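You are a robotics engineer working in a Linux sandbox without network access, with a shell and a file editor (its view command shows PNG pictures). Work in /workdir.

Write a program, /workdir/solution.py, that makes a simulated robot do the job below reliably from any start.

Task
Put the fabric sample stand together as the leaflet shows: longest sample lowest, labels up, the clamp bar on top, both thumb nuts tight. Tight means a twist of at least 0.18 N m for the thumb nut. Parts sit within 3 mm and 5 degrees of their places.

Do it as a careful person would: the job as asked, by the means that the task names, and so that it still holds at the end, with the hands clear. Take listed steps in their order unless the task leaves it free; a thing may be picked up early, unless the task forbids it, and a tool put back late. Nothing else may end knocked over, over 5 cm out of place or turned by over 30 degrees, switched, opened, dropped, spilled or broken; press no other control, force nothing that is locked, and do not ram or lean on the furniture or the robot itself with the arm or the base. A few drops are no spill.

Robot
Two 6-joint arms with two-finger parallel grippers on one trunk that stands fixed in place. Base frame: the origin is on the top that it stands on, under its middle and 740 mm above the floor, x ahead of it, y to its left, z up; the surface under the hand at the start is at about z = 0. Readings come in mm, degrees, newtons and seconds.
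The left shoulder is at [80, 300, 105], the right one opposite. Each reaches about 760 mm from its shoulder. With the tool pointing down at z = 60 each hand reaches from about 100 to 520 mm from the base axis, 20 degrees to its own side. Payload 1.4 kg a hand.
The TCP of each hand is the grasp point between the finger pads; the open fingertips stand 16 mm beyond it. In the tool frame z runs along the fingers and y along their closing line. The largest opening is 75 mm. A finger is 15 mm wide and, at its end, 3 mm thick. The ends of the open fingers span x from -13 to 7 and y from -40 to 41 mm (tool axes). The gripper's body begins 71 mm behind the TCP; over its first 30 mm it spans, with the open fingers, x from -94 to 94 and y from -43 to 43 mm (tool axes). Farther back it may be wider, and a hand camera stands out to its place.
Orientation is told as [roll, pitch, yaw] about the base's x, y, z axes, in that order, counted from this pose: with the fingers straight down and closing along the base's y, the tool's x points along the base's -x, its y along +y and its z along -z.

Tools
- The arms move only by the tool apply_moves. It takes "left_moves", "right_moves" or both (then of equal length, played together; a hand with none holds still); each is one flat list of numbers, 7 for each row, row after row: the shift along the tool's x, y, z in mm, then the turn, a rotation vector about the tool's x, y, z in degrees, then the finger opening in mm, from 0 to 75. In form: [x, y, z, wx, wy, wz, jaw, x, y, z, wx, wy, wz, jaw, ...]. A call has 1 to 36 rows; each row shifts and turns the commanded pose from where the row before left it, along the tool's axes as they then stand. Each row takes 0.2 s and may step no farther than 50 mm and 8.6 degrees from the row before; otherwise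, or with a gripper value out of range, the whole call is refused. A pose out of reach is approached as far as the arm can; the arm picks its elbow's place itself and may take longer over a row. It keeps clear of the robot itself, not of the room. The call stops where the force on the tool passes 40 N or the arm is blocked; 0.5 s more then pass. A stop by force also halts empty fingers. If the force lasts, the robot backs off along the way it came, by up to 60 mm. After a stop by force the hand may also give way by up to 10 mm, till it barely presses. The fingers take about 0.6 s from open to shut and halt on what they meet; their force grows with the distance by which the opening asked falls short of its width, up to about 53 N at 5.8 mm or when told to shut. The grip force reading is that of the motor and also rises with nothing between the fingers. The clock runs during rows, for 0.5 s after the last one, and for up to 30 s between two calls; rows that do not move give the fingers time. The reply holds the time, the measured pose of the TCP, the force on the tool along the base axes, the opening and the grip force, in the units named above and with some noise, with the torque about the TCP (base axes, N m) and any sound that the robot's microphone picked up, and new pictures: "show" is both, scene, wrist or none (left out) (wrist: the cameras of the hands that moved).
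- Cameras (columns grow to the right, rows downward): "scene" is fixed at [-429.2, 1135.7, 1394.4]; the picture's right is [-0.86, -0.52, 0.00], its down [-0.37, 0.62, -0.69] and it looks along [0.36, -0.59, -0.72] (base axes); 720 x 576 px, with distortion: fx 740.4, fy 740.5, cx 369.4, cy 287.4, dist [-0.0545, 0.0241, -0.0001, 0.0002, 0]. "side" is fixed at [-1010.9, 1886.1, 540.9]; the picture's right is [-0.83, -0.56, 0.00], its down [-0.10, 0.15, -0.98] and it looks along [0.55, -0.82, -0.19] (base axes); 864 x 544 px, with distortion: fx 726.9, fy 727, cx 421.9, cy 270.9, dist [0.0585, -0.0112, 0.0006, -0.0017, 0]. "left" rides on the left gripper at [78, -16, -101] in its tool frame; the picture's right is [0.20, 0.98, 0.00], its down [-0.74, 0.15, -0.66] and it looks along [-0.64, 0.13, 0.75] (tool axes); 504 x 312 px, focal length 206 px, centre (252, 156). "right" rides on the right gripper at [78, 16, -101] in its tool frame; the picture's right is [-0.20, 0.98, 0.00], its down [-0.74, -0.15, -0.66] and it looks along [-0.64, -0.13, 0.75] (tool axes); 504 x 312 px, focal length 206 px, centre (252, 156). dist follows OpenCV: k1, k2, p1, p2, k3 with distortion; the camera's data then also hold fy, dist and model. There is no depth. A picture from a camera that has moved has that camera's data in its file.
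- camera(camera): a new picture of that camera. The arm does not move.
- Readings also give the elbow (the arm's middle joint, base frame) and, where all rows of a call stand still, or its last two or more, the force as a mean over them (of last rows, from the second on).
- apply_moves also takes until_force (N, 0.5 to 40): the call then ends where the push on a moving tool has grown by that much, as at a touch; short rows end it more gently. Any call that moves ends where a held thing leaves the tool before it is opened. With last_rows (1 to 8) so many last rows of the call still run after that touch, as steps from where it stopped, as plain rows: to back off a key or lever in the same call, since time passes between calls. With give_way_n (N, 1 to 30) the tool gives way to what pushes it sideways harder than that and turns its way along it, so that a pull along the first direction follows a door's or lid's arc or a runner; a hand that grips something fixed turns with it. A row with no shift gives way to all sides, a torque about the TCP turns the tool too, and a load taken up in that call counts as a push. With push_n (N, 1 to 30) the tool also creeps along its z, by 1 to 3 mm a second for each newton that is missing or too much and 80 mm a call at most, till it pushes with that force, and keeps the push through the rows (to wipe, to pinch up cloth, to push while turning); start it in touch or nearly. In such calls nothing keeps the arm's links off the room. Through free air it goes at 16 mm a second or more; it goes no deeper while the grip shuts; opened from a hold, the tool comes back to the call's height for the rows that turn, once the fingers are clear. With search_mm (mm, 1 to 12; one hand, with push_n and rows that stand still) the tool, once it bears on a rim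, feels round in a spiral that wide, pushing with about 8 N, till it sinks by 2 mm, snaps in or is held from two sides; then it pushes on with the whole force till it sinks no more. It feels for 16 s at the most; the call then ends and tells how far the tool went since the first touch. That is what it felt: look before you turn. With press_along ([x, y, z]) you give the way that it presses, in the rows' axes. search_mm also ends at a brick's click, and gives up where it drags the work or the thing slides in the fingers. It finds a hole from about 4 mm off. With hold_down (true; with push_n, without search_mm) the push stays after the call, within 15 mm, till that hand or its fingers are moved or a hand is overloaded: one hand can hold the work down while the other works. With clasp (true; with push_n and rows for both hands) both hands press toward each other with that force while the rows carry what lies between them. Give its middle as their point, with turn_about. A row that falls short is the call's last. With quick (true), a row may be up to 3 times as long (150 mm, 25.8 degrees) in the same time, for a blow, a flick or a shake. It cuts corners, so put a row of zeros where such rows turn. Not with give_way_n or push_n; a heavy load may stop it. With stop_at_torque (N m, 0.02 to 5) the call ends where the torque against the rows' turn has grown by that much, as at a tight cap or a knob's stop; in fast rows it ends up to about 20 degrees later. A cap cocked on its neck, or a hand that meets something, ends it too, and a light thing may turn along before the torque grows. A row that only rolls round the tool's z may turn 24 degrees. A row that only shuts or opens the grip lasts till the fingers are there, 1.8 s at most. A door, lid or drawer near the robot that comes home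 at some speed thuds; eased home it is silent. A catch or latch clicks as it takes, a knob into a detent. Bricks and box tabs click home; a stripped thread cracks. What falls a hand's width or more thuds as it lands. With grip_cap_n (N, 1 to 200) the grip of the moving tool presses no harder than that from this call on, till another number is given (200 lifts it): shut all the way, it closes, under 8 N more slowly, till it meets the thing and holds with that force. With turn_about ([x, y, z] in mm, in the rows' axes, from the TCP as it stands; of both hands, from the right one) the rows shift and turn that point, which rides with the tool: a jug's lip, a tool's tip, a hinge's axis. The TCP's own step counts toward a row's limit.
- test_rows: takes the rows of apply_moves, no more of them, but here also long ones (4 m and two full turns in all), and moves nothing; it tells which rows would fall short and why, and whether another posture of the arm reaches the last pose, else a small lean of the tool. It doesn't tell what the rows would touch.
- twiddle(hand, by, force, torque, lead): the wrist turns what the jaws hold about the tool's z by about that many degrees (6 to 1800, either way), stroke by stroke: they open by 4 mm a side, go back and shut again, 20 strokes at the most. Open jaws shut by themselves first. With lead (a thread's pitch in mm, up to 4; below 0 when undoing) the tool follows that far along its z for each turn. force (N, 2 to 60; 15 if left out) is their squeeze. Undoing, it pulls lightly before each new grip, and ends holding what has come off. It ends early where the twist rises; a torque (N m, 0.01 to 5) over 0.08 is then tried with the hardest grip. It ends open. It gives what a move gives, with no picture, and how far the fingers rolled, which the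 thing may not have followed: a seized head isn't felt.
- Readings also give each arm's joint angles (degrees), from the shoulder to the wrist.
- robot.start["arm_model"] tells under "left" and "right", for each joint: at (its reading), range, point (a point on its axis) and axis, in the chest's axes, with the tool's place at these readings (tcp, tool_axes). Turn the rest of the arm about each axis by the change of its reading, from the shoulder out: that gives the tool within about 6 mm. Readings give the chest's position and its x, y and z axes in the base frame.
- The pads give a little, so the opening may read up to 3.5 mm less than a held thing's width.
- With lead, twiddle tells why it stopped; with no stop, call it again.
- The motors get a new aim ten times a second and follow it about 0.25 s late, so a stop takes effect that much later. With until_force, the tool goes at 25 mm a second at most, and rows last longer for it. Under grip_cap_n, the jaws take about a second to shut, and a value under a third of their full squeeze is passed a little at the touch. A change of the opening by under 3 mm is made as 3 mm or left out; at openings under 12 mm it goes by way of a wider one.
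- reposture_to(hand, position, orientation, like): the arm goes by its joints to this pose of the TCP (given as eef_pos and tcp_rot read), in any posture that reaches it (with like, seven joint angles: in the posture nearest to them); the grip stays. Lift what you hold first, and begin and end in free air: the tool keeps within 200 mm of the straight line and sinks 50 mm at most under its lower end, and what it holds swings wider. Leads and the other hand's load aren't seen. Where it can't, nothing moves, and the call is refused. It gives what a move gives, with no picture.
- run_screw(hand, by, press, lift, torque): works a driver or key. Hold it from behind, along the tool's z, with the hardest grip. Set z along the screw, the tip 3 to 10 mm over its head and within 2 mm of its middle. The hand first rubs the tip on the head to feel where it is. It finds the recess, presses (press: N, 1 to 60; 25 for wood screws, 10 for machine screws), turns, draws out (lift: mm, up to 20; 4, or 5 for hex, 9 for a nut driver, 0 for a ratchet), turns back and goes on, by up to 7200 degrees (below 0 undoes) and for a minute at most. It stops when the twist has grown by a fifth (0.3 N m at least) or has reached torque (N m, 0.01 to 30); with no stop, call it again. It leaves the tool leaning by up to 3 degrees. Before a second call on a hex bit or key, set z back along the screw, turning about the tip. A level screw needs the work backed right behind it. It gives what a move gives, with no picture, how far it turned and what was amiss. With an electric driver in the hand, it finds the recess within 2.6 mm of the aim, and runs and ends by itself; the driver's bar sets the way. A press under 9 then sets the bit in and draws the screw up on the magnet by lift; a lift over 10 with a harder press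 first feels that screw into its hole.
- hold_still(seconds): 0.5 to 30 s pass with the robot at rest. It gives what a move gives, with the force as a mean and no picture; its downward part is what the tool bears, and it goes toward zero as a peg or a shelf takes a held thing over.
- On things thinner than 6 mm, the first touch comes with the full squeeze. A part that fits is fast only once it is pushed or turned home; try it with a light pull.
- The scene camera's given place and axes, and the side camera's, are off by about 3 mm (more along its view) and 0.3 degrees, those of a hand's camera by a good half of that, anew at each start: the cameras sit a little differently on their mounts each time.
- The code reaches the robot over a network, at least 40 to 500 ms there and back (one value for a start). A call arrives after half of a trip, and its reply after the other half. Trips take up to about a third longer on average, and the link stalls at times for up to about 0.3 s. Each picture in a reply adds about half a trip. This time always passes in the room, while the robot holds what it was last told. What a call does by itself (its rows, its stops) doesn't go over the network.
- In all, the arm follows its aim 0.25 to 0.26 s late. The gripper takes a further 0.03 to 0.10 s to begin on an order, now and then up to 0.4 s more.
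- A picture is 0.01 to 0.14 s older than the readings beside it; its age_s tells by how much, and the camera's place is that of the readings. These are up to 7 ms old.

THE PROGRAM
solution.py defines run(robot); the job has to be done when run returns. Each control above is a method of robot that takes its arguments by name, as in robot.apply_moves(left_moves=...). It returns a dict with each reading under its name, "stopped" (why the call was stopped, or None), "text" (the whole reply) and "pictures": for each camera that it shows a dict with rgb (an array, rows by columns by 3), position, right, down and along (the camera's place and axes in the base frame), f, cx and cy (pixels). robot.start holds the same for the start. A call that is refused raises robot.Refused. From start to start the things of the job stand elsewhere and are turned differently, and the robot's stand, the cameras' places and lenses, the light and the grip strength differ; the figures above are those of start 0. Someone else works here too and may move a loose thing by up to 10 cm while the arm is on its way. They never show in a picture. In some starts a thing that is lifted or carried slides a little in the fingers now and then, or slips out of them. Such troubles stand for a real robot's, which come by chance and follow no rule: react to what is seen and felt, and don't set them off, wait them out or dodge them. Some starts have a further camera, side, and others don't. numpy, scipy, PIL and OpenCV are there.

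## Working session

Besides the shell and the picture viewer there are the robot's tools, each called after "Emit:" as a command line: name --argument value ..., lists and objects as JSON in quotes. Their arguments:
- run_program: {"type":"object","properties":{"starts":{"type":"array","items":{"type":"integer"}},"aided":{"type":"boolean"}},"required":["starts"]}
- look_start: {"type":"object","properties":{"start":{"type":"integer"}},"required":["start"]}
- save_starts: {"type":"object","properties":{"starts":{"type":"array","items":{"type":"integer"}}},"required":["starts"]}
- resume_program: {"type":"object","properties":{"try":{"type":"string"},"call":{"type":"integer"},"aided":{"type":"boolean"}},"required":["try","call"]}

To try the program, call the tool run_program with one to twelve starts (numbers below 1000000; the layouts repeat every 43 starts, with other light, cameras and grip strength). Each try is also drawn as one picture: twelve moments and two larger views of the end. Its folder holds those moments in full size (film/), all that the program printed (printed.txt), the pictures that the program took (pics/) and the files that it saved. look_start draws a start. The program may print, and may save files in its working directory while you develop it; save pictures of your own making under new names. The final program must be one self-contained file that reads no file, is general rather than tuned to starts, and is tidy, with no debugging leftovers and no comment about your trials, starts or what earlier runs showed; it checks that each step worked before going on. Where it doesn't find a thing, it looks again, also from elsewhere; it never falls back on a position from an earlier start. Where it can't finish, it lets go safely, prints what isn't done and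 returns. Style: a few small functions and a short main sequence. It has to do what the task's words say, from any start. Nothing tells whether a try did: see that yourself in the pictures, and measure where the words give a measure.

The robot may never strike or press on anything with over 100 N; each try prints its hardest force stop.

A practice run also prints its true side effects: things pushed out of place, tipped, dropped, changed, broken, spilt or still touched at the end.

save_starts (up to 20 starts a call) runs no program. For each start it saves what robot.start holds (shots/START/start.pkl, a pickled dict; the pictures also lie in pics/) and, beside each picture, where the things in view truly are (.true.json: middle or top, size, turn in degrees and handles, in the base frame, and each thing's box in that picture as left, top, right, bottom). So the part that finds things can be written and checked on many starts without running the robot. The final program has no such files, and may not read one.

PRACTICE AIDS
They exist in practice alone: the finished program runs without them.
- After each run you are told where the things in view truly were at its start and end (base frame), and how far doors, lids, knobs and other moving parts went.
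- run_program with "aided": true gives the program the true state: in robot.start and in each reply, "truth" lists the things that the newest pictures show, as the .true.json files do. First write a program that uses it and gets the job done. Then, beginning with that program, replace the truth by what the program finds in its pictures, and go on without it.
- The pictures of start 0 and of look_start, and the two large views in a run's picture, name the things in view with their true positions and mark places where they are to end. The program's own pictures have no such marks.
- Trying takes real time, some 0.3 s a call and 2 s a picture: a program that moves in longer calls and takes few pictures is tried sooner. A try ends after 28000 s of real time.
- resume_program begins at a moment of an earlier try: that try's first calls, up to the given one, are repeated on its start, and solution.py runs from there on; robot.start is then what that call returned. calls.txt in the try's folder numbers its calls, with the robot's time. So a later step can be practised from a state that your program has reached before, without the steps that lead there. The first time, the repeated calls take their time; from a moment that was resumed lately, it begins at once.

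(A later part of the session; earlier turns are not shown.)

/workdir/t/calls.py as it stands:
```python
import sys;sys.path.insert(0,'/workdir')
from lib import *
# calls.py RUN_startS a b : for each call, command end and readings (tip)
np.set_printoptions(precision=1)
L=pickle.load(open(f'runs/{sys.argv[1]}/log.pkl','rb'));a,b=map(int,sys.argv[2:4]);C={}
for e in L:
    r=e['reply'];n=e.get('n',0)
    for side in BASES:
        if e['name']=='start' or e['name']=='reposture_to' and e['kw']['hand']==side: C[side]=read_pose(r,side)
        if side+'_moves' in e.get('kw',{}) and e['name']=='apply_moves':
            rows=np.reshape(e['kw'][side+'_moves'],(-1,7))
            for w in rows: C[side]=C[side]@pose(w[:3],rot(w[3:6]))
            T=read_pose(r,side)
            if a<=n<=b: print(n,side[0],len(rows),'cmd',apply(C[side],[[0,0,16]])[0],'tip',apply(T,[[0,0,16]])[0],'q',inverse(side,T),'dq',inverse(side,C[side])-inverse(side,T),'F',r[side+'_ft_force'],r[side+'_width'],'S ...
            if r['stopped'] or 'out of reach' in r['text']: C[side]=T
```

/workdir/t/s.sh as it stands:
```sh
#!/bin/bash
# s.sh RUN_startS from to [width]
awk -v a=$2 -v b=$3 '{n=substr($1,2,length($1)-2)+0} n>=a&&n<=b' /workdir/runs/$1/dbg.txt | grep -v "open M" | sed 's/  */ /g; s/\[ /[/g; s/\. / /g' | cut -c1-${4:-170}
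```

Emit:
run_program --starts '[500,501,503,504,505,506,507,508,509,510,511,512]' --aided true

```text
start 500: the program ran to its end; ended at 1988 s after 870 calls; force stops 1, the hardest at 40 N; side effects: none; picture: runs/042_start500/film.png
truly, at the start (base frame, mm): fabric sample middle [577.0, -498.0, 4.0], turned 125.0 degrees; fabric sample middle [403.0, 76.0, 4.0], turned -93.0 degrees; fabric sample middle [414.0, 299.0, 4.0], turned 43.0 degrees; fabric sample middle [436.0, -206.0, 4.0], turned -106.0 degrees; fabric sample middle [421.0, 156.0, 4.0], turned -89.0 degrees; fabric sample middle [366.0, -431.0, 4.0], turned 97.0 degrees; fabric sample middle [466.0, -326.0, 4.0], turned 65.0 degrees; clamp bar middle [230.0, -205.0, 5.0], turned -126.0 degrees; thumb nut middle [284.0, 163.0, 9.0], turned -179.0 degrees; thumb nut middle [223.0, 46.0, 9.0], turned -59.0 degrees; sample stand foot middle [365.0, -80.0, 49.0], turned -90.0 degrees; sample stand leaflet middle [661.0, -34.0, 133.0], turned -89.0 degrees; model tree middle [340.0, 720.0, 32.0], turned -90.0 degrees; model trunk middle [475.0, 720.0, 16.0], turned -90.0 degrees
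truly, at the end (base frame, mm): fabric sample middle [361.0, -84.0, 24.0], turned -91.0 degrees; fabric sample middle [372.0, -84.0, 32.0], turned -91.0 degrees; fabric sample middle [381.0, -84.0, 40.0], turned -92.0 degrees; fabric sample middle [392.0, -84.0, 48.0], turned -92.0 degrees; fabric sample middle [402.0, -84.0, 56.0], turned -91.0 degrees; fabric sample middle [413.0, -85.0, 64.0], turned -91.0 degrees; fabric sample middle [423.0, -85.0, 72.0], turned -91.0 degrees; clamp bar middle [434.0, -85.0, 81.0], turned 89.0 degrees; thumb nut middle [284.0, 163.0, 9.0], turned -179.0 degrees; thumb nut middle [223.0, 46.0, 9.0], turned -59.0 degrees; model armchair middle [255.0, 720.0, 26.0], turned -90.0 degrees; model tree middle [340.0, 720.0, 32.0], turned -90.0 degrees; model side table middle [340.0, 805.0, 23.0], turned -90.0 degrees; model trunk middle [475.0, 720.0, 16.0], turned -90.0 degrees; model coffee table middle [255.0, 855.0, 20.0], turned -90.0 degrees; sample stand foot middle [364.0, -84.0, 49.0], turned -91.0 degrees

start 501: the program ran to its end; ended at 753 s after 341 calls; force stops 0; side effects: samples nut was dropped, not set down; samples nut was dropped, not set down; picture: runs/042_start501/film.png
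truly, at the start (base frame, mm): fabric sample middle [190.0, -445.0, 4.0], turned 93.0 degrees; fabric sample middle [384.0, -33.0, 4.0], turned -92.0 degrees; fabric sample middle [422.0, 110.0, 4.0], turned -95.0 degrees; fabric sample middle [447.0, -278.0, 4.0], turned -85.0 degrees; fabric sample middle [174.0, 127.0, 4.0], turned 153.0 degrees; fabric sample middle [454.0, -516.0, 4.0], turned -47.0 degrees; fabric sample middle [263.0, -587.0, 4.0], turned 81.0 degrees; clamp bar middle [199.0, -285.0, 5.0], turned -98.0 degrees; thumb nut middle [267.0, 114.0, 9.0], turned -77.0 degrees; thumb nut middle [539.0, -61.0, 9.0], turned -11.0 degrees; sample stand foot middle [365.0, -180.0, 49.0], turned -90.0 degrees; sample stand leaflet middle [679.0, -186.0, 133.0], turned -92.0 degrees; model tree middle [340.0, 620.0, 32.0], turned -90.0 degrees; model trunk middle [475.0, 620.0, 16.0], turned -90.0 degrees; model armchair middle [255.0, 620.0, 26.0], turned -90.0 degrees; model side table middle [340.0, 705.0, 23.0], turned -90.0 degrees
truly, at the end (base frame, mm): fabric sample middle [189.0, -445.0, 4.0], turned 93.0 degrees; fabric sample middle [384.0, -32.0, 4.0], turned -93.0 degrees; fabric sample middle [422.0, 110.0, 4.0], turned -95.0 degrees; fabric sample middle [447.0, -278.0, 4.0], turned -85.0 degrees; fabric sample middle [174.0, 127.0, 4.0], turned 153.0 degrees; fabric sample middle [454.0, -516.0, 4.0], turned -47.0 degrees; fabric sample middle [263.0, -587.0, 4.0], turned 81.0 degrees; clamp bar middle [199.0, -285.0, 5.0], turned -98.0 degrees; thumb nut middle [465.0, -180.0, 100.0], turned -90.0 degrees; thumb nut middle [407.0, -180.0, 100.0], turned 42.0 degrees; model armchair middle [255.0, 620.0, 26.0], turned -90.0 degrees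; model tree middle [340.0, 620.0, 32.0], turned -90.0 degrees; model side table middle [340.0, 705.0, 23.0], turned -90.0 degrees; model coffee table middle [255.0, 755.0, 20.0], turned -90.0 degrees; model trunk middle [475.0, 620.0, 16.0], turned -90.0 degrees; sample stand foot middle [365.0, -180.0, 49.0], turned -90.0 degrees

start 503: the program ran to its end; ended at 1425 s after 607 calls; force stops 0; side effects: none; picture: runs/042_start503/film.png
truly, at the start (base frame, mm): fabric sample middle [394.0, -452.0, 4.0], turned 2.0 degrees; fabric sample middle [306.0, 54.0, 4.0], turned -97.0 degrees; fabric sample middle [443.0, 335.0, 4.0], turned 80.0 degrees; fabric sample middle [413.0, -222.0, 4.0], turned -67.0 degrees; fabric sample middle [400.0, 203.0, 4.0], turned -92.0 degrees; fabric sample middle [495.0, -465.0, 4.0], turned -157.0 degrees; fabric sample middle [202.0, -468.0, 4.0], turned 51.0 degrees; clamp bar middle [206.0, -258.0, 5.0], turned 107.0 degrees; thumb nut middle [247.0, 137.0, 9.0], turned -106.0 degrees; thumb nut middle [579.0, 200.0, 9.0], turned -79.0 degrees; sample stand foot middle [365.0, -80.0, 49.0], turned -90.0 degrees; sample stand leaflet middle [677.0, -161.0, 133.0], turned -90.0 degrees; model tree middle [340.0, 720.0, 32.0], turned -90.0 degrees; model trunk middle [475.0, 720.0, 16.0], turned -90.0 degrees
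truly, at the end (base frame, mm): fabric sample middle [361.0, -80.0, 24.0], turned -90.0 degrees; fabric sample middle [372.0, -80.0, 32.0], turned -90.0 degrees; fabric sample middle [383.0, -81.0, 40.0], turned -89.0 degrees; fabric sample middle [393.0, -7.0, 4.0], turned -90.0 degrees; fabric sample middle [400.0, 203.0, 4.0], turned -92.0 degrees; fabric sample middle [495.0, -465.0, 4.0], turned -157.0 degrees; fabric sample middle [202.0, -468.0, 4.0], turned 51.0 degrees; clamp bar middle [206.0, -258.0, 5.0], turned 107.0 degrees; thumb nut middle [247.0, 137.0, 9.0], turned -106.0 degrees; thumb nut middle [579.0, 200.0, 9.0], turned -79.0 degrees; model armchair middle [255.0, 720.0, 26.0], turned -90.0 degrees; model tree middle [340.0, 720.0, 32.0], turned -90.0 degrees; model side table middle [340.0, 805.0, 23.0], turned -90.0 degrees; model coffee table middle [255.0, 855.0, 20.0], turned -90.0 degrees; model trunk middle [475.0, 720.0, 16.0], turned -90.0 degrees; sample stand foot middle [365.0, -80.0, 49.0], turned -90.0 degrees

start 504: the program ran to its end; ended at 814 s after 359 calls; force stops 0; side effects: none; picture: runs/042_start504/film.png
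truly, at the start (base frame, mm): fabric sample middle [423.0, -301.0, 4.0], turned 92.0 degrees; fabric sample middle [372.0, 45.0, 4.0], turned -77.0 degrees; fabric sample middle [415.0, 279.0, 4.0], turned -63.0 degrees; fabric sample middle [396.0, -199.0, 4.0], turned -77.0 degrees; fabric sample middle [450.0, 162.0, 4.0], turned -92.0 degrees; fabric sample middle [433.0, -452.0, 4.0], turned -124.0 degrees; fabric sample middle [248.0, -450.0, 4.0], turned 15.0 degrees; clamp bar middle [158.0, -204.0, 5.0], turned 29.0 degrees; thumb nut middle [282.0, 140.0, 9.0], turned 40.0 degrees; thumb nut middle [530.0, 40.0, 9.0], turned 50.0 degrees; sample stand foot middle [365.0, -80.0, 49.0], turned -90.0 degrees; sample stand leaflet middle [679.0, -80.0, 133.0], turned -90.0 degrees; model tree middle [340.0, 720.0, 32.0], turned -90.0 degrees; model trunk middle [475.0, 720.0, 16.0], turned -90.0 degrees
truly, at the end (base frame, mm): fabric sample middle [423.0, -301.0, 4.0], turned 92.0 degrees; fabric sample middle [373.0, 40.0, 4.0], turned -78.0 degrees; fabric sample middle [415.0, 279.0, 4.0], turned -63.0 degrees; fabric sample middle [396.0, -199.0, 4.0], turned -77.0 degrees; fabric sample middle [450.0, 162.0, 4.0], turned -92.0 degrees; fabric sample middle [433.0, -452.0, 4.0], turned -124.0 degrees; fabric sample middle [248.0, -450.0, 4.0], turned 15.0 degrees; clamp bar middle [158.0, -204.0, 5.0], turned 29.0 degrees; thumb nut middle [264.0, 375.0, 14.0], turned 94.0 degrees; thumb nut middle [430.0, -114.0, 35.0], turned -64.0 degrees; model armchair middle [255.0, 720.0, 26.0], turned -90.0 degrees; model tree middle [340.0, 720.0, 32.0], turned -90.0 degrees; model side table middle [340.0, 805.0, 23.0], turned -90.0 degrees; model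 trunk middle [475.0, 720.0, 16.0], turned -90.0 degrees; model coffee table middle [255.0, 855.0, 20.0], turned -90.0 degrees; sample stand foot middle [351.0, -109.0, 53.0], turned -103.0 degrees

start 505: the program ran to its end; ended at 1729 s after 697 calls; force stops 0; side effects: none; picture: runs/042_start505/film.png
truly, at the start (base frame, mm): fabric sample middle [419.0, -291.0, 4.0], turned -95.0 degrees; fabric sample middle [437.0, 96.0, 4.0], turned 98.0 degrees; fabric sample middle [458.0, 302.0, 4.0], turned 105.0 degrees; fabric sample middle [401.0, -177.0, 4.0], turned -93.0 degrees; fabric sample middle [387.0, 196.0, 4.0], turned -80.0 degrees; fabric sample middle [550.0, -438.0, 4.0], turned 32.0 degrees; fabric sample middle [377.0, -437.0, 4.0], turned -46.0 degrees; clamp bar middle [169.0, -127.0, 5.0], turned 81.0 degrees; thumb nut middle [218.0, 119.0, 9.0], turned -54.0 degrees; thumb nut middle [532.0, -120.0, 9.0], turned 88.0 degrees; sample stand foot middle [365.0, -30.0, 49.0], turned -90.0 degrees; sample stand leaflet middle [681.0, -38.0, 133.0], turned -92.0 degrees
truly, at the end (base frame, mm): fabric sample middle [362.0, -30.0, 24.0], turned -90.0 degrees; fabric sample middle [372.0, -29.0, 32.0], turned -90.0 degrees; fabric sample middle [382.0, -30.0, 40.0], turned -90.0 degrees; fabric sample middle [393.0, -30.0, 48.0], turned -90.0 degrees; fabric sample middle [404.0, -30.0, 56.0], turned -90.0 degrees; fabric sample middle [414.0, -29.0, 64.0], turned -89.0 degrees; fabric sample middle [425.0, -29.0, 72.0], turned -90.0 degrees; clamp bar middle [437.0, -29.0, 81.0], turned 91.0 degrees; thumb nut middle [218.0, 119.0, 9.0], turned -54.0 degrees; thumb nut middle [532.0, -120.0, 9.0], turned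 88.0 degrees

start 506: the program ran to its end; ended at 1820 s after 746 calls; force stops 0; side effects: none; picture: runs/042_start506/film.png
truly, at the start (base frame, mm): fabric sample middle [351.0, -312.0, 4.0], turned 84.0 degrees; fabric sample middle [351.0, 69.0, 4.0], turned -94.0 degrees; fabric sample middle [375.0, 237.0, 4.0], turned -91.0 degrees; fabric sample middle [354.0, -172.0, 4.0], turned -91.0 degrees; fabric sample middle [453.0, 163.0, 4.0], turned -89.0 degrees; fabric sample middle [456.0, -493.0, 4.0], turned 144.0 degrees; fabric sample middle [174.0, -444.0, 4.0], turned 5.0 degrees; clamp bar middle [147.0, -50.0, 5.0], turned -14.0 degrees; thumb nut middle [258.0, 170.0, 9.0], turned 96.0 degrees; thumb nut middle [543.0, -34.0, 9.0], turned -77.0 degrees; sample stand foot middle [365.0, -80.0, 49.0], turned -90.0 degrees; sample stand leaflet middle [679.0, -80.0, 133.0], turned -90.0 degrees; model trunk middle [475.0, 720.0, 16.0], turned -90.0 degrees
truly, at the end (base frame, mm): fabric sample middle [361.0, -81.0, 24.0], turned -90.0 degrees; fabric sample middle [373.0, -80.0, 32.0], turned -90.0 degrees; fabric sample middle [383.0, -81.0, 40.0], turned -90.0 degrees; fabric sample middle [393.0, -80.0, 48.0], turned -90.0 degrees; fabric sample middle [404.0, -80.0, 56.0], turned -90.0 degrees; fabric sample middle [415.0, -81.0, 64.0], turned -89.0 degrees; fabric sample middle [425.0, -80.0, 72.0], turned -90.0 degrees; clamp bar middle [436.0, -80.0, 81.0], turned -89.0 degrees; thumb nut middle [258.0, 170.0, 9.0], turned 96.0 degrees; thumb nut middle [543.0, -34.0, 9.0], turned -77.0 degrees; sample stand foot middle [365.0, -80.0, 49.0], turned -90.0 degrees

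start 507: the program ran to its end; ended at 451 s after 190 calls; force stops 0; side effects: none; picture: runs/042_start507/film.png
truly, at the start (base frame, mm): fabric sample middle [543.0, -311.0, 4.0], turned -45.0 degrees; fabric sample middle [214.0, -127.0, 4.0], turned 138.0 degrees; fabric sample middle [141.0, 204.0, 4.0], turned 143.0 degrees; fabric sample middle [513.0, -209.0, 4.0], turned -50.0 degrees; fabric sample middle [221.0, 53.0, 4.0], turned -73.0 degrees; fabric sample middle [805.0, -216.0, 4.0], turned 179.0 degrees; fabric sample middle [296.0, -477.0, 4.0], turned 45.0 degrees; clamp bar middle [661.0, -429.0, 5.0], turned 172.0 degrees; thumb nut middle [95.0, -51.0, 9.0], turned 113.0 degrees; thumb nut middle [329.0, 16.0, 9.0], turned 79.0 degrees; sample stand leaflet middle [586.0, 71.0, 133.0], turned -42.0 degrees; sample stand foot middle [385.0, -152.0, 49.0], turned -45.0 degrees
truly, at the end (base frame, mm): fabric sample middle [543.0, -311.0, 4.0], turned -45.0 degrees; fabric sample middle [214.0, -127.0, 4.0], turned 138.0 degrees; fabric sample middle [141.0, 204.0, 4.0], turned 143.0 degrees; fabric sample middle [513.0, -209.0, 4.0], turned -50.0 degrees; fabric sample middle [221.0, 53.0, 4.0], turned -73.0 degrees; fabric sample middle [805.0, -216.0, 4.0], turned 179.0 degrees; fabric sample middle [296.0, -477.0, 4.0], turned 45.0 degrees; clamp bar middle [661.0, -429.0, 5.0], turned 172.0 degrees; thumb nut middle [95.0, -51.0, 9.0], turned 113.0 degrees; thumb nut middle [529.0, -130.0, 14.0], turned 145.0 degrees; sample stand foot middle [385.0, -152.0, 49.0], turned -45.0 degrees; model trunk middle [-103.0, 491.0, 16.0], turned -45.0 degrees; sample stand leaflet middle [586.0, 72.0, 133.0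], turned -42.0 degrees

start 508: the program ran to its end; ended at 1094 s after 455 calls; force stops 0; side effects: none; picture: runs/042_start508/film.png
truly, at the start (base frame, mm): fabric sample middle [296.0, -136.0, 4.0], turned -98.0 degrees; fabric sample middle [324.0, 260.0, 4.0], turned -74.0 degrees; fabric sample middle [330.0, 562.0, 4.0], turned -45.0 degrees; fabric sample middle [396.0, -20.0, 4.0], turned -87.0 degrees; fabric sample middle [280.0, 395.0, 4.0], turned -97.0 degrees; fabric sample middle [576.0, -252.0, 4.0], turned -43.0 degrees; fabric sample middle [299.0, -304.0, 4.0], turned -157.0 degrees; clamp bar middle [198.0, -15.0, 5.0], turned -49.0 degrees; thumb nut middle [127.0, 112.0, 9.0], turned -142.0 degrees; thumb nut middle [476.0, 308.0, 9.0], turned 5.0 degrees; sample stand foot middle [315.0, 120.0, 49.0], turned -90.0 degrees; sample stand leaflet middle [607.0, 124.0, 133.0], turned -91.0 degrees
truly, at the end (base frame, mm): fabric sample middle [313.0, 120.0, 24.0], turned -90.0 degrees; fabric sample middle [322.0, 121.0, 32.0], turned -91.0 degrees; fabric sample middle [330.0, 64.0, 19.0], turned -90.0 degrees; fabric sample middle [396.0, -20.0, 4.0], turned -87.0 degrees; fabric sample middle [280.0, 395.0, 4.0], turned -97.0 degrees; fabric sample middle [576.0, -252.0, 4.0], turned -43.0 degrees; fabric sample middle [299.0, -304.0, 4.0], turned -157.0 degrees; clamp bar middle [198.0, -15.0, 5.0], turned -49.0 degrees; thumb nut middle [127.0, 112.0, 9.0], turned -142.0 degrees; thumb nut middle [476.0, 308.0, 9.0], turned 5.0 degrees; sample stand foot middle [315.0, 120.0, 49.0], turned -90.0 degrees; sample stand leaflet middle [607.0, 124.0, 133.0], turned -91.0 degrees

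start 509: the program ran to its end; ended at 1392 s after 576 calls; force stops 0; side effects: none; picture: runs/042_start509/film.png
truly, at the start (base frame, mm): fabric sample middle [379.0, -212.0, 4.0], turned -93.0 degrees; fabric sample middle [427.0, 135.0, 4.0], turned -89.0 degrees; fabric sample middle [223.0, 224.0, 4.0], turned 6.0 degrees; fabric sample middle [436.0, -132.0, 4.0], turned -87.0 degrees; fabric sample middle [391.0, 385.0, 4.0], turned -161.0 degrees; fabric sample middle [567.0, -326.0, 4.0], turned -85.0 degrees; fabric sample middle [356.0, -406.0, 4.0], turned 145.0 degrees; clamp bar middle [186.0, -151.0, 5.0], turned -156.0 degrees; thumb nut middle [438.0, 200.0, 9.0], turned 7.0 degrees; thumb nut middle [476.0, -68.0, 9.0], turned -177.0 degrees; sample stand foot middle [365.0, 20.0, 49.0], turned -90.0 degrees; sample stand leaflet middle [680.0, 28.0, 133.0], turned -92.0 degrees
truly, at the end (base frame, mm): fabric sample middle [362.0, 21.0, 24.0], turned -90.0 degrees; fabric sample middle [373.0, 21.0, 32.0], turned -90.0 degrees; fabric sample middle [383.0, 20.0, 40.0], turned -90.0 degrees; fabric sample middle [393.0, 20.0, 48.0], turned -90.0 degrees; fabric sample middle [405.0, 20.0, 56.0], turned -89.0 degrees; fabric sample middle [415.0, 20.0, 64.0], turned -89.0 degrees; fabric sample middle [425.0, 20.0, 72.0], turned -89.0 degrees; clamp bar middle [437.0, 20.0, 81.0], turned 91.0 degrees; thumb nut middle [438.0, 200.0, 9.0], turned 7.0 degrees; thumb nut middle [476.0, -68.0, 9.0], turned -177.0 degrees; model armchair middle [255.0, 820.0, 26.0], turned -90.0 degrees; model tree middle [340.0, 820.0, 32.0], turned -90.0 degrees

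start 510: the program ran to its end; ended at 832 s after 305 calls; force stops 0; side effects: none; picture: runs/042_start510/film.png
truly, at the start (base frame, mm): fabric sample middle [401.0, -203.0, 4.0], turned -92.0 degrees; fabric sample middle [379.0, 137.0, 4.0], turned -96.0 degrees; fabric sample middle [531.0, 399.0, 4.0], turned 97.0 degrees; fabric sample middle [453.0, -109.0, 4.0], turned -92.0 degrees; fabric sample middle [428.0, 233.0, 4.0], turned -79.0 degrees; fabric sample middle [535.0, -357.0, 4.0], turned 104.0 degrees; fabric sample middle [259.0, -340.0, 4.0], turned -28.0 degrees; clamp bar middle [196.0, -199.0, 5.0], turned -133.0 degrees; thumb nut middle [544.0, 92.0, 9.0], turned -90.0 degrees; thumb nut middle [127.0, 241.0, 9.0], turned -11.0 degrees; sample stand foot middle [365.0, 20.0, 49.0], turned -90.0 degrees; sample stand leaflet middle [685.0, 10.0, 133.0], turned -91.0 degrees
truly, at the end (base frame, mm): fabric sample middle [401.0, -203.0, 4.0], turned -92.0 degrees; fabric sample middle [379.0, 137.0, 4.0], turned -96.0 degrees; fabric sample middle [531.0, 399.0, 4.0], turned 97.0 degrees; fabric sample middle [453.0, -109.0, 4.0], turned -92.0 degrees; fabric sample middle [428.0, 233.0, 4.0], turned -79.0 degrees; fabric sample middle [535.0, -357.0, 4.0], turned 104.0 degrees; fabric sample middle [259.0, -340.0, 4.0], turned -28.0 degrees; clamp bar middle [202.0, -204.0, 5.0], turned -132.0 degrees; thumb nut middle [544.0, 92.0, 9.0], turned -90.0 degrees; thumb nut middle [385.0, -100.0, 22.0], turned -90.0 degrees

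start 511: the program ran to its end; ended at 2052 s after 797 calls; force stops 0; side effects: none; picture: runs/042_start511/film.png
truly, at the start (base frame, mm): fabric sample middle [324.0, -348.0, 4.0], turned -94.0 degrees; fabric sample middle [342.0, 84.0, 4.0], turned -90.0 degrees; fabric sample middle [218.0, 297.0, 4.0], turned 158.0 degrees; fabric sample middle [434.0, -240.0, 4.0], turned 96.0 degrees; fabric sample middle [413.0, 189.0, 4.0], turned -68.0 degrees; fabric sample middle [339.0, -501.0, 4.0], turned -166.0 degrees; fabric sample middle [148.0, -409.0, 4.0], turned -172.0 degrees; clamp bar middle [197.0, -201.0, 5.0], turned -97.0 degrees; thumb nut middle [521.0, 272.0, 9.0], turned 0.0 degrees; thumb nut middle [555.0, 220.0, 9.0], turned -157.0 degrees; sample stand foot middle [365.0, -80.0, 49.0], turned -90.0 degrees; sample stand leaflet middle [679.0, -80.0, 133.0], turned -90.0 degrees; model tree middle [340.0, 720.0, 32.0], turned -90.0 degrees; model trunk middle [475.0, 720.0, 16.0], turned -90.0 degrees
truly, at the end (base frame, mm): fabric sample middle [361.0, -81.0, 24.0], turned -90.0 degrees; fabric sample middle [372.0, -81.0, 32.0], turned -90.0 degrees; fabric sample middle [383.0, -81.0, 40.0], turned -90.0 degrees; fabric sample middle [393.0, -80.0, 48.0], turned -90.0 degrees; fabric sample middle [404.0, -80.0, 56.0], turned 90.0 degrees; fabric sample middle [414.0, -81.0, 64.0], turned -90.0 degrees; fabric sample middle [425.0, -81.0, 72.0], turned -90.0 degrees; clamp bar middle [197.0, -201.0, 5.0], turned -97.0 degrees; thumb nut middle [521.0, 272.0, 9.0], turned 0.0 degrees; thumb nut middle [555.0, 220.0, 9.0], turned -157.0 degrees; sample stand foot middle [365.0, -80.0, 49.0], turned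 -90.0 degrees; sample stand leaflet middle [679.0, -80.0, 133.0], turned -90.0 degrees

start 512: the program ran to its end; ended at 1884 s after 774 calls; force stops 1, the hardest at 40 N; side effects: none; picture: runs/042_start512/film.png
truly, at the start (base frame, mm): fabric sample middle [188.0, -102.0, 4.0], turned -99.0 degrees; fabric sample middle [268.0, 324.0, 4.0], turned 98.0 degrees; fabric sample middle [364.0, 496.0, 4.0], turned -54.0 degrees; fabric sample middle [448.0, -8.0, 4.0], turned -92.0 degrees; fabric sample middle [466.0, 315.0, 4.0], turned -6.0 degrees; fabric sample middle [555.0, -260.0, 4.0], turned -30.0 degrees; fabric sample middle [222.0, -300.0, 4.0], turned -107.0 degrees; clamp bar middle [131.0, 127.0, 5.0], turned -88.0 degrees; thumb nut middle [547.0, 267.0, 9.0], turned -178.0 degrees; thumb nut middle [540.0, 148.0, 9.0], turned 106.0 degrees; sample stand foot middle [365.0, 120.0, 49.0], turned -90.0 degrees; sample stand leaflet middle [681.0, 133.0, 133.0], turned -92.0 degrees
truly, at the end (base frame, mm): fabric sample middle [363.0, 116.0, 24.0], turned -90.0 degrees; fabric sample middle [373.0, 117.0, 32.0], turned -90.0 degrees; fabric sample middle [384.0, 116.0, 40.0], turned -90.0 degrees; fabric sample middle [395.0, 116.0, 48.0], turned -90.0 degrees; fabric sample middle [404.0, 117.0, 56.0], turned -90.0 degrees; fabric sample middle [416.0, 117.0, 64.0], turned -91.0 degrees; fabric sample middle [426.0, 117.0, 72.0], turned -90.0 degrees; clamp bar middle [436.0, 117.0, 81.0], turned 90.0 degrees; thumb nut middle [547.0, 267.0, 9.0], turned -178.0 degrees; thumb nut middle [540.0, 148.0, 9.0], turned 106.0 degrees; sample stand foot middle [365.0, 118.0, 49.0], turned -91.0 degrees
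```

```bash
cd /workdir; cp -r src src_bak_2215; cat > t/ev.sh <<'E'
#!/bin/bash
# ev.sh RUN start [n]
grep -E "fell|PLAN|turned|FORCED|DONE|TROUBLE|ATTIT|SKIP|Error" /workdir/runs/$1_start$2/dbg.txt | grep -v "dropped" | sed 's/  */ /g; s/\[ /[/g; s/\. / /g; s/array//g; s/PLAN t=[0-9]* //; s/ sample//; s/thumb nut//; s/\.[0-9]//g; s/TROUBLE/T/' | cut -c1-${4:-110} | awk '/fell|FORCED/{p=1} /DONE/{if(p)print "   DONE"; p=0} p' | tail -${3:-30}
E
for s in 504 507 510; do echo == $s; bash t/ev.sh 042 $s 34; done
```

```text
== 504
[112] turned first [([249, 91, 14], 121, 90), ([530, 40, 9], 50, 0)]
[118] ATTITUDE 3 (([248, 92 , 13]), ([-9., -5., -0.])) [([249, 91, 14], 121, 90), ([530, 40, 9], 50, 0)]
[118] first  [248 92 4 0 ] ('turn', 'right', 9, ([1, 1 , 6, -150 ]), 42, ([220, -5, 11, 75]))
[131] turned first [([214, 7, 9], -151, 0), ([530, 40, 9], 50, 0)]
[137] ATTITUDE 3 (([213, 6, 8]), ([0., 0., 10.])) [([214, 7, 9], -151, 0), ([530, 40, 9], 50, 0)]
[137] first  [213 6 0 0 ] ('mount', 'right', 0, ([0, 1 , 0 , -105 ]), 20, ([100 , 0 , 91, -45 ]))
[160] SKIP tighten [([465, -80, 100], 164, 0), ([530, 40, 9], 50, 0)]
   DONE
[177] fell [([465, -80, 100], 164, 0), ([457, -64, 33], -71, 90)]
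[190] ATTITUDE 3 (([457, -64, 32]), ([-9., -3., -0.])) [([465, -80, 100], 164, 0), ([457, -64, 33], -71, 90)]
[190] second  [457 -64 23 0 ] ('turn', 'right', 11, ([2 , 0, 6, 180 ]), 43, ([207, 25, 11, -36]))
[194] T the fingers didn't close on the second  as they should
[203] ATTITUDE 3 (([464, -59, 32]), ([-8., -6., -0.])) [([471, -77, 100], 138, 0), ([465, -61, 33], -48, 90)]
[203] second  [464 -59 24 0 ] ('turn', 'right', 12, ([0, 1, 5, -150 ]), 30, ([297, 99, 11, 107]))
[207] T the fingers didn't close on the second  as they should
[216] ATTITUDE 3 (([467, -59, 31]), ([0., 0., 10.])) [([471, -77, 100], 146, 0), ([467, -61, 33], -56, 90)]
[216] second  [467 -59 23 0 ] ('mount', 'right', 1, ([0, 0, 0 , -105 ]), 15, ([42 , 0 , 91, -45 ]))
[220] T the second  isn't where it was
[231] ATTITUDE 3 (([470 , -76, 99]), ([0., 0., 10.])) [([471, -77, 100], 147, 0), ([466, -59, 34], -56, 90)]
[231] second  [470 -76 91 0 ] ('mount', 'right', 1, ([1., 0., 0., 180.]), 20, ([42 , 0 , 91, 30 ]))
[247] fell [([271, 279, 14], -86, 90), ([442, 17, 14], -78, 90)]
[260] ATTITUDE 3 (([441, 17, 13]), ([-10., -2., -0.])) [([264, 375, 14], 94, 90), ([442, 17, 14], -78, 90)]
[260] second  [441 17 5 0 ] ('turn', 'left', 12, ([2, 0, 6, 165 ]), 43, ([207, 46, 11, 35]))
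[271] turned secon [([264, 375, 14], 94, 90), ([220, 49, 9], -151, 0)]
[277] ATTITUDE 3 (([218, 49, 8]), ([0., 0., 10.])) [([264, 375, 14], 94, 90), ([220, 49, 9], -151, 0)]
[277] second  [218 49 0 0 ] ('mount', 'right', 0, ([0, 0, 0 , -150 ]), 15, ([42 , 0 , 91, 0 ]))
[290] fell [([264, 375, 14], 94, 90), ([243, 70, 9], -153, 0)]
[303] ATTITUDE 3 (([241, 71, 7]), ([0., 0., 10.])) [([264, 375, 14], 94, 90), ([243, 70, 9], -153, 0)]
[303] second  [241 71 0 0 ] ('mount', 'right', 0, ([0 , 0, 0 , -90 ]), 15, ([42 , 0 , 91, -45 ]))
[322] T the foot isn't where it was
[339] ATTITUDE 3 (([262 , -248, 8]), ([0., 0., 10.])) [([264, 375, 14], 94, 90), ([263, -249, 9], -153, 0)]
[339] second  [262 -248 0 0 ] ('mount', 'right', 0, ([0, -0, 0 , 165 ]), 15, ([42 , 0 , 91, 60 ]))
[358] SKIP tighten [([264, 375, 14], 94, 90), ([430, -114, 35], -64, 178)]
   DONE
== 507
[41] fell [([95, -51, 9], 113, 0), ([545, -49, 9], -126, 180)]
[52] ATTITUDE 3 (([543, -47, 8]), ([-0., -0., -10.])) [([95, -51, 9], 113, 0), ([545, -49, 9], -126, 180)]
[52] first  [543 -47 0 0 ] ('turn', 'right', 22, ([0, 1, 6, -105 ]), 42, ([234, 130, 13, -133]))
[65] turned first [([95, -51, 9], 113, 0), ([242, 125, 13], 47, 90)]
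[71] ATTITUDE 3 (([240, 125, 12]), ([-6., 8., 0.])) [([95, -51, 9], 113, 0), ([242, 125, 13], 47, 90)]
[71] first  [240 125 4 0 ] ('turn', 'left', 10, ([1 , -1 , 5, 135 ]), 28, ([246, 3, 11, -78]))
[84] turned first [([95, -51, 9], 113, 0), ([243, -2, 9], -131, 0)]
[90] ATTITUDE 3 (([241, -1, 7]), ([0., 0., 10.])) [([95, -51, 9], 113, 0), ([243, -2, 9], -131, 0)]
[90] first  [241 -1 0 0 ] ('mount', 'right', 0, ([0., 1., 0., -90.]), 20, ([100 , 0 , 91, -105 ]))
[103] fell [([95, -51, 9], 113, 0), ([304, 1, 9], -160, 0)]
[116] ATTITUDE 3 (([302, 1, 8]), ([0., 0., 10.])) [([95, -51, 9], 113, 0), ([304, 1, 9], -160, 0)]
[116] first  [302 1 0 0 ] ('mount', 'right', 0, ([0, 0, 0 , -120 ]), 20, ([100 , 0 , 91, -75 ]))
[134] fell [([95, -51, 9], 113, 0), ([529, -130, 14], 145, 90)]
[148] ATTITUDE 3 (([495, -88, 75]), ([-0., -10., -0.])) [([95, -51, 9], 113, 0), ([529, -130, 14], 145, 90)]
[148] first  [495 -88 67 0 ] ('turn', 'right', 9, ([0, 2, 6, 105 ]), 43, ([320, 31, 13, 140]))
[152] T the fingers didn't close on the first  as they should
[161] ATTITUDE 3 (([504, -88, 49]), ([2., -10., -0.])) [([95, -51, 9], 113, 0), ([529, -130, 14], 145, 90)]
[161] first  [504 -88 41 0 ] ('turn', 'right', 9, ([0 , 2 , 6, -90 ]), 42, ([345, -5, 11, 45 ]))
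[166] T the fingers didn't close on the first  as they should
[171] T neither arm can get near the first 
[173] T neither arm can get near the first 
[175] T neither arm can get near the first 
[177] T neither arm can get near the first 
[179] T neither arm can get near the first 
[181] T neither arm can get near the first 
[183] T neither arm can get near the first 
[185] T neither arm can get near the first 
[187] T neither arm can get near the first 
[189] T the first  can't be fitted
== 510
[102] first  [313 -77 0 0 ] ('mount', 'left', 0, ([0, -1, 0 , 120 ]), 28, ([100 , 0 , 91, 30 ]))
[117] fell [([544, 92, 9], -90, 0), ([383, -102, 22], -113, 90)]
[147] ATTITUDE 3 (([388 , -96, 17]), ([0., 0., 10.])) [([544, 92, 9], -90, 0), ([383, -102, 22], -113, 90)]
[147] first  [388 -96 9 0 ] ('mount', 'left', 2, ([0, -0, 0 , 135 ]), 24, ([100 , 0 , 91, 15 ]))
[155] T the fingers didn't close on the first  as they should
[166] ATTITUDE 3 (([386 , -101, 15]), ([0., 0., 10.])) [([544, 92, 9], -90, 0), ([381, -107, 22], -114, 90)]
[166] first  [386 -101 7 0 ] ('lay', 'right', 5, ([0., 0., 0., -150.]), 0, ([315., -75., 0., 0.]))
[170] T the first  has been moved
[178] ATTITUDE 3 (([385, -105, 19 ]), ([0., 0., 10.])) [([544, 92, 9], -90, 0), ([381, -107, 22], -114, 90)]
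[178] first  [385 -105 10 0 ] ('mount', 'left', 2, ([1, 0 , 0 , 180 ]), 28, ([100 , 0 , 91, -30 ]))
[184] T the first  isn't where it was
[197] ATTITUDE 3 (([382, -102, 21]), ([0., 0., 10.])) [([544, 92, 9], -90, 0), ([381, -107, 22], -114, 90)]
[197] first  [382 -102 13 0 ] ('mount', 'left', 1, ([0, -1, 0 , 105 ]), 28, ([100 , 0 , 91, 45 ]))
[207] T the fingers didn't close on the first  as they should
[218] ATTITUDE 3 (([326, -112 , 78 ]), ([-10., -0., -0.])) [([544, 92, 9], -90, 0), ([380, -100, 21], -73, 90)
[218] first  [326 -112 69 0 ] ('turn', 'right', 9, ([2 , 0 , 6, 180 ]), 42, ([232, -73 , 11, -15 ]))
[222] T the fingers didn't close on the first  as they should
[231] ATTITUDE 3 (([345, -65, 98]), ([9., -3., -0.])) [([544, 92, 9], -90, 0), ([380, -100, 21], -73, 90)]
[231] first  [345 -65 89 0 ] ('turn', 'right', 10, ([-0, 1, 5, 165 ]), 36, ([321, -104, 11, 29]))
[235] T the fingers didn't close on the first  as they should
[244] ATTITUDE 3 None [([544, 92, 9], -90, 0), ([380, -100, 21], -73, 90)]
[244] T the first  isn't where it was
[255] ATTITUDE 3 (([401, -64, 125 ]), ([-0., -0., -10.])) [([544, 92, 9], -90, 0), ([380, -100, 21], -73, 90)]
[255] first  [401 -64 116 0 ] ('turn', 'left', 21, ([2 , 0, 6, 30 ]), 43, ([243 , -82, 13, 34]))
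[261] T the fingers didn't close on the first  as they should
[272] ATTITUDE 3 None [([544, 92, 9], -90, 0), ([380, -100, 21], -73, 90)]
[272] T the first  isn't where it was
[283] ATTITUDE 3 (([344, -58, 121]), ([0., 0., 10.])) [([544, 92, 9], -90, 0), ([380, -100, 21], -73, 90)]
[283] first  [344 -58 112 0 ] ('mount', 'left', 0, ([-0 , -1, 0 , 90 ]), 28, ([100 , 0 , 91, 60 ]))
[287] T the first  has been moved
[297] ATTITUDE 3 (([385 , -103 , 13]), ([0., 0., 10.])) [([544, 92, 9], -90, 0), ([380, -100, 21], -73, 90)]
[297] first  [385 -103 5 0 ] ('turn', 'right', 11, ([0 , 0 , 5, -90 ]), 0, ([239 , -76, 5, -30 ]))
[301] T the fingers didn't close on the first  as they should
[304] T the first  can't be fitted
```

```bash
cd /workdir && for s in 503 508; do echo == $s; bash t/ev.sh 042 $s 400 100 | tac | awk '{print} /fell/{exit}' | tac | head -24; done; echo == 511; bash t/ev.sh 042 511 400 100 | grep -B1 -A8 "red" | head -20
```

```text
== 503
[341] fell [([399, -23, 18], -90, 37)]
[352] yellow [397 -27 13 -0] ('lay', 'left', 6, ([-6, 0 , 0 , 180 ]), 0, ([390., 25., 0., 0.]))
[358] T the fingers didn't get down beside the yellow
[369] yellow [397 -25 15 -0 ] ('lay', 'left', 7, ([-43, 0 , 0 , 180 ]), 0, ([390., 25., 0., 0.]))
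[377] T the fingers didn't get down beside the yellow
[388] yellow [397 -25 15 -0 ] ('lay', 'left', 7, ([-81, 0 , 0 , 180 ]), 0, ([390., 25., 0., 0.]))
[396] T the fingers didn't get down beside the yellow
[407] yellow [397 -25 15 -0] ('lay', 'left', 8, ([-31, 0 , 0 , 180 ]), 0, ([390., 25., 0., 0.]))
[415] T the fingers didn't get down beside the yellow
[426] yellow [397 -25 15 -0 ] ('drag', 'right', 8, ([3, 1, 10, -155]), 48, ([409, 17, 15 , -0 ]))
[443] yellow [397 -25 15 -0] ('lay', 'left', 8, ([-69., 0., 0., 180.]), 20, ([365., 50., 0., 0.]))
[449] T the fingers didn't get down beside the yellow
[460] yellow [397 -25 15 -0 ] ('drag', 'left', 8, ([3 , -4 , 8, 126]), 27, ([409 , 17, 15, -0 ]))
[479] yellow [398 -24 14 -0 ] ('lay', 'left', 8, ([6, 0 , 0 , 180 ]), 0, ([365., 50., 0., 0.]))
[487] T the fingers didn't get down beside the yellow
[498] yellow [398 -24 14 -0 ] ('drag', 'left', 9, ([-0 , 12 , 8 , 41]), 28, ([409, 19 , 14, -0 ]))
[519] yellow [398 -23 14 0] ('lay', 'left', 7, ([43, 0 , 0 , 180 ]), 0, ([365., 50., 0., 20.]))
[525] T the fingers didn't get down beside the yellow
[536] yellow [399 -23 14 -0 ] ('lay', 'left', 9, ([31, 0 , 0 , 180 ]), 0, ([365., 50., 0., 20.]))
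[544] T the fingers didn't get down beside the yellow
[555] yellow [398 -23 14 -0 ] ('drag', 'right', 9, ([0 , 12 , 8 , -43]), 45, ([421, 15, 14, -0 ]))
[572] yellow [397 -26 16 -0] ('drag', 'left', 9, ([-47, -14, 6, 131]), 30, ([358, 18, 16, -0]))
[589] yellow [386 -6 1 -1 ] ('lay', 'left', 7, ([81, 0 , 0 , 180 ]), 0, ([340., 75., 0., 20.]))
[595] T the yellow has been moved
== 508
[180] fell [([328, 66, 20], -90, 43)]
[191] green [328 66 17 0] ('mount', 'left', 2, ([18, 0 , 0 , 180 ]), 33, ([18 , 0 , 35, 0 ]))
[199] T the fingers didn't get down beside the green
[210] green [328 67 17 0] ('mount', 'left', 3, ([-6, 0 , 0 , 180 ]), 33, ([18 , 0 , 35, 0 ]))
[218] T the fingers didn't get down beside the green
[229] green [329 67 17 0] ('mount', 'left', 4, ([55, 0 , 0 , 180 ]), 33, ([18 , 0 , 35, 0 ]))
[235] T the green isn't where it was
[246] green [332 67 13 -0] ('drag', 'left', 8, ([3, -14, 10, 148]), 42, ([371, 44, 13, -0]))
[265] green [332 68 18 0] ('lay', 'right', 4, ([6, 0 , 0 , 180 ]), 8, ([215., -125., 0., -20.]))
[271] T the fingers didn't get down beside the green
[282] green [332 69 18 0] ('lay', 'right', 5, ([-55, 0 , 0 , 180 ]), 8, ([290., -125., 0., -20.]))
[290] T the fingers didn't get down beside the green
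[301] green [331 65 15 0 ] ('mount', 'left', 5, ([30, 0 , 0 , 180 ]), 28, ([18 , 0 , 35, 0 ]))
[307] T the fingers didn't get down beside the green
[318] green [331 65 15 0] ('mount', 'left', 6, ([-18, 0 , 0 , 180 ]), 28, ([18 , 0 , 35, 0 ]))
[326] T the fingers didn't get down beside the green
[337] green [331 65 15 0] ('mount', 'left', 6, ([67, 0 , 0 , 180 ]), 28, ([18 , 0 , 35, 0 ]))
[345] T the fingers didn't get down beside the green
[356] green [331 64 15 0] ('lay', 'right', 6, ([55, 0 , 0 , 180 ]), 8, ([215., -125., 0., -20.]))
[362] T the fingers didn't get down beside the green
[373] green [331 64 15 0] ('lay', 'right', 6, ([-30, 0 , 0 , 180 ]), 8, ([290., -125., 0., -20.]))
[381] T the fingers didn't get down beside the green
[392] green [331 64 15 0] ('lay', 'right', 7, ([-79, 0 , 0 , 180 ]), 8, ([290., -125., 0., -20.]))
[400] T the fingers didn't get down beside the green
== 511
[487] fell [([405, -25, 19], 90, 140)]
[498] red [406 -28 16 -179] ('lay', 'left', 5, ([-6, 0 , 0 , -0 ]), 0, ([140., -25., 0., 80.]))
[504] T the red has been moved
[515] red [403 -26 16 -0] ('mount', 'right', 4, ([-6, 0 , 0 , 180 ]), 38, ([39 , 0 , 51, 0 ]))
[517] T the red lies label down
[528] red [403 -26 16 -0] ('flip', 'left', 3, ([71., 0., 0., 180.]), 0, ([480, -264, 80 , 160 ]))
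[536] T the fingers didn't close on the red as they should
[548] red [402 -3 0 0] ('drag', 'left', 8, ([3, -3, 9, 138]), 15, ([434, 28, 0, 0]))
[565] red [424 17 0 0] ('flip', 'left', 2, ([-71., 0., 0., 180.]), 38, ([330, 64, 80 , 20 ]))
[581] turned red s [([272, 42, 4], 110, 180)]
[590] red [271 43 0 19] ('mount', 'right', 0, ([6, 0 , 0 , 180 ]), 15, ([39 , 0 , 51, 0 ]))
   DONE
[681] fell [([409, 0, 4], 95, 180)]
[692] grey [407 1 -0 4] ('drag', 'left', 9, ([3, -3, 9, 134]), 15, ([439, 33 , -0, 4]))
[694] T the grey lies label down
[704] grey [407 1 -0 4] ('drag', 'right', 9, ([3, 2, 9, -144 ]), 15, ([439, 33, -0, 4]))
[723] grey [432 23 -0 4] ('flip', 'left', 2, ([-50., 0., 0., 180.]), 33, ([223, 20, 60, -120 ]))
[732] T the left arm was stopped: stopped in row 7 (left hand): the held thing left the tool; the co
[744] grey [432 28 -0 5 ] ('flip', 'left', 1, ([-50., 0., 0., 180.]), 38, ([223, 45, 60, -120 ]))
```

```bash
cd /workdir && for s in 500 505 506 509 511 512 503 508; do echo -n "$s: "; bash t/ev.sh 042 $s 400 140 | sed -E "s/.*fell.*, ([0-9]+)\)\]/\n  fell\1/; s/.*\('([a-z]+)', .*/\1/; s/.*turned.*, ([0-9]+)\)\]/->\1/; s/.*None/None/; s/\[[0-9]+\] T (the |neither )?([a-z]+) (.{0,22}).*/(\3)/" | tr '\n' ' ' | sed 's/  */ /g; s/fell/\n   /g' | cut -c1-220; echo; done
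```

```text
500:  
   90 turn ->180 mount (lies label down) flip ->33 mount DONE 
   34 mount DONE 
   54 mount (didn't get down beside) turn (arm was stopped: stopp) mount (didn't get down beside) mount (isn't where it was) (arm was stopped: stopp) mount DONE 
   65 turn ->0 mount DONE 
   180 mount (lies label down) lay flip (arm was stopped: stopp) flip ->0 lay mount DONE 
   155 drag (bar has been moved) mount DONE 

505:  
   24 mount DONE 
   153 mount (lies label down) flip (has been moved) flip (isn't where it was) lay flip ->0 lay mount DONE 
   180 drag (lies label down) drag flip (isn't where it was) flip (isn't where it was) lay flip (isn't where it was) flip (isn't where it was) lay flip ->0 lay mount DONE 
   180 drag (lies label down) drag flip ->0 mount DONE 
   28 mount DONE 

506:  
   62 turn ->49 mount DONE 
   160 mount (lies label down) flip ->36 mount DONE 
   34 mount DONE 
   51 mount (didn't get down beside) lay mount DONE 
   154 mount (lies label down) flip ->20 lay mount (arm was stopped: stopp) mount DONE 
   157 mount (lies label down) flip (didn't get down beside) lay flip ->0 lay mount DONE 
   62 mount (isn't where it was) mount DONE 
   26 mount DONE 

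509:  
   70 turn (didn't close on the na) turn ->0 mount DONE 
   28 mount DONE 
   40 mount DONE 
   88 lay (isn't where it was) mount (isn't where it was) drag (isn't where it was) mount (isn't where it was) turn ->180 mount (lies label down) flip ->0 lay mount DONE 
   180 mount DONE 

511:  
   65 mount (isn't where it was) turn ->0 mount (arm was stopped: stopp) mount DONE 
   40 mount (didn't get down beside) mount (didn't get down beside) lay (didn't get down beside) mount (didn't get down beside) mount (lies label down) lay flip (arm was stopped: stopp) flip ->153 mount (lies label down)
   140 lay (has been moved) mount (lies label down) flip (didn't close on the re) drag flip ->180 mount DONE 
   180 drag (lies label down) drag flip (arm was stopped: stopp) flip ->0 mount DONE 

512:  
   42 mount (didn't close on the na) mount (lies label down) flip ->40 turn (didn't close on the na) lay mount DONE 
   51 turn ->0 mount DONE 
   35 mount (didn't get down beside) mount (didn't get down beside) mount (didn't get down beside) mount (didn't get down beside) mount (didn't get down beside) mount (didn't get down beside) lay (arm was stopped: stopp)
   180 mount (has been moved) mount (has been moved) lay (has been moved) mount (has been moved) drag (lies label down) drag flip (isn't where it was) lay flip ->0 lay mount DONE 
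   180 mount DONE 

503:  
   163 mount (lies label down) lay flip ->33 lay (has been moved) lay mount DONE 
   57 turn ->0 mount DONE 
   25 mount DONE 
   37 lay (didn't get down beside) lay (didn't get down beside) lay (didn't get down beside) lay (didn't get down beside) drag lay (didn't get down beside) drag lay (didn't get down beside) drag lay (didn't get down besi

508:  
   90 turn ->127 mount (lies label down) flip ->0 lay mount DONE 
   43 mount (didn't get down beside) mount (didn't get down beside) mount (isn't where it was) drag lay (didn't get down beside) lay (didn't get down beside) mount (didn't get down beside) mount (didn't get down beside) 
```

```bash
cd /workdir && bash t/s.sh 042_start511 565 596 200 | grep -v "obs scene"; python3 t/calls.py 042_start503 356 358 | cut -c1-250;  bash t/s.sh 042_start503 352 358 200; python3 t/calls.py 042_start508 197 199 | cut -c1-250;  bash t/s.sh 042_start508 195 199 200
```

```text
[565] obs left dcam 0.3 0.1 foot yell red | lost 
[565] LEANING red s table map [424.2 17.4 4.2] 0 fit None False [([425.0, 16.0, 4.0], -89.0, 0)]
[565] PLAN t=2033 red sample [424.2 17.4 0.2 0.6] ('flip', 'left', 2.6, array([-71., 0., 0., 180.]), 38, array([330.1, 64.6, 80 , 20 ]))
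[567] obs left dcam 0.6 0.1 foot yell red firs seco | lost 
[569] obs left dcam 0.1 0.0 foot? yell red firs | lost 
[570] over [-0.7 -1.1 16.4 -0.3 -0.1 0.1] [424.5 17.4 -0.2 0.5] [([425.0, 16.0, 4.0], -89.0, 0)]
[572] grip 48.6 56.9 tip [354.7 16.9 3.8] F [-3.3, 0.5, 7.9] M [0.28, 0.05, 0.07]
[573] held d [0.1 0.5 -0.5 -0.1 0.2 0.5] [39 1.] holes 2 tip [-70.4 0.2 4.7] load [424.5 18.2 -0.7 1 ] [([425.0, 16.0, 4.0], -89.0, 0)]
[579] let go [330.9 65.1 80.5 21.2] [327.4 63.9 0 21.2] [([329.0, 62.0, 78.0], 110.0, 113)]
[581] turned red s [([272.0, 42.0, 4.0], 110.0, 180)]
[582] REPLACE red sample [-61.5 5.1 35.3 -10 -11 1.7]
[584] obs left dcam 0.4 0.1 foot yell? red clam firs seco | lost 
[588] obs right dcam 0.3 0.0 foot yell red | lost 
[590] obs right dcam 0.2 0.1 foot yell red clam | lost 
[590] LEANING red s table map [271.4 43.3 4.4] 0 fit None False [([272.0, 42.0, 4.0], 110.0, 180)]
[590] PLAN t=2094 red sample [271.4 43.3 0.4 19.6] ('mount', 'right', 0.2, array([6.5, 0 , 0 , 180 ]), 15, array([39 , 0 , 51.8, 0 ]))
[592] obs right dcam 0.4 0.1 foot yell red seco | lost 
[594] obs right dcam 0.1 0.0 foot yell red seco? | lost 
[595] over [-0.1 1.2 17.3 0.3 -0 0.1] [271.5 43.4 0.2 19.6] [([272.0, 42.0, 4.0], 110.0, 180)]
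357 l 6 cmd [402.2 -16.4  12.5] tip [401.2 -19.6  25.2] q [-28.8  39.9  78.3  47.7 -30.4  37.8] dq [ 0.3  0.8  1.4 -1.6  0.7  1.2] F [0.3, -0.5, 1.2] 59.2 
358 l 5 cmd [401.  -15.8  -6.3] tip [401.5 -20.6  21.3] q [-28.4  39.9  80.1  45.3 -31.9  38.7] dq [-0.2  2.   2.  -2.7  2.3  0.4] F [0.8, 2.2, 8.5] 58.8 
[352] obs left dcam 0.4 0.1 foot gree yell clam | lost 
[352] LEANING yello table map [396.9 -20.2 10 ] 2 fit [397.5 -24.7 16.5] (-90, 37) [([399.0, -23.0, 18.0], -90.0, 37)]
[352] PLAN t=1230 yellow sample [397.5 -27.1 13.3 -0.1] ('lay', 'left', 6.1, array([-6.3, 0 , 0 , 180 ]), 0, array([390., 25., 0., 0.]))
[354] obs left dcam 1.5 0.4 gree yell? red | lost 
[356] obs left dcam 1.7 0.2 gree yell | lost 
[357] over [1 -1 16.3 -0.2 -0.1 -0.1] [396 -25.5 14.1 -0.1] [([399.0, -23.0, 18.0], -90.0, 37)]
[358] TROUBLE the fingers didn't get down beside the yellow sample
198 l 6 cmd [344.6  73.7  30.4] tip [345.   66.2  35.5] q [-57.5  41.4  77.1  77.4  48.6  48.9] dq [0.3 1.3 0.2 1.2 0.8 1. ] F [0.3, -0.3, 1.3] 67.9 
199 l 5 cmd [347.9  69.2  10. ] tip [345.7  64.6  29.8] q [-57.8  42.   77.8  76.2  49.1  49.2] dq [ 0.6  2.2  1.4 -2.3  0.4  1. ] F [-3.4, -3.1, 7.4] 67.6 
[195] obs left dcam 1.7 0.4 teal gree yell beig seco | lost 
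[197] obs left dcam 0.6 0.2 teal gree yell beig seco | lost 
[198] over [-1.3 -0.8 15.5 -0.3 0.2 -0.3] [328.5 67.1 17.1 0.1] [([328.0, 66.0, 20.0], -90.0, 43)]
[199] TROUBLE the fingers didn't get down beside the green sample
```

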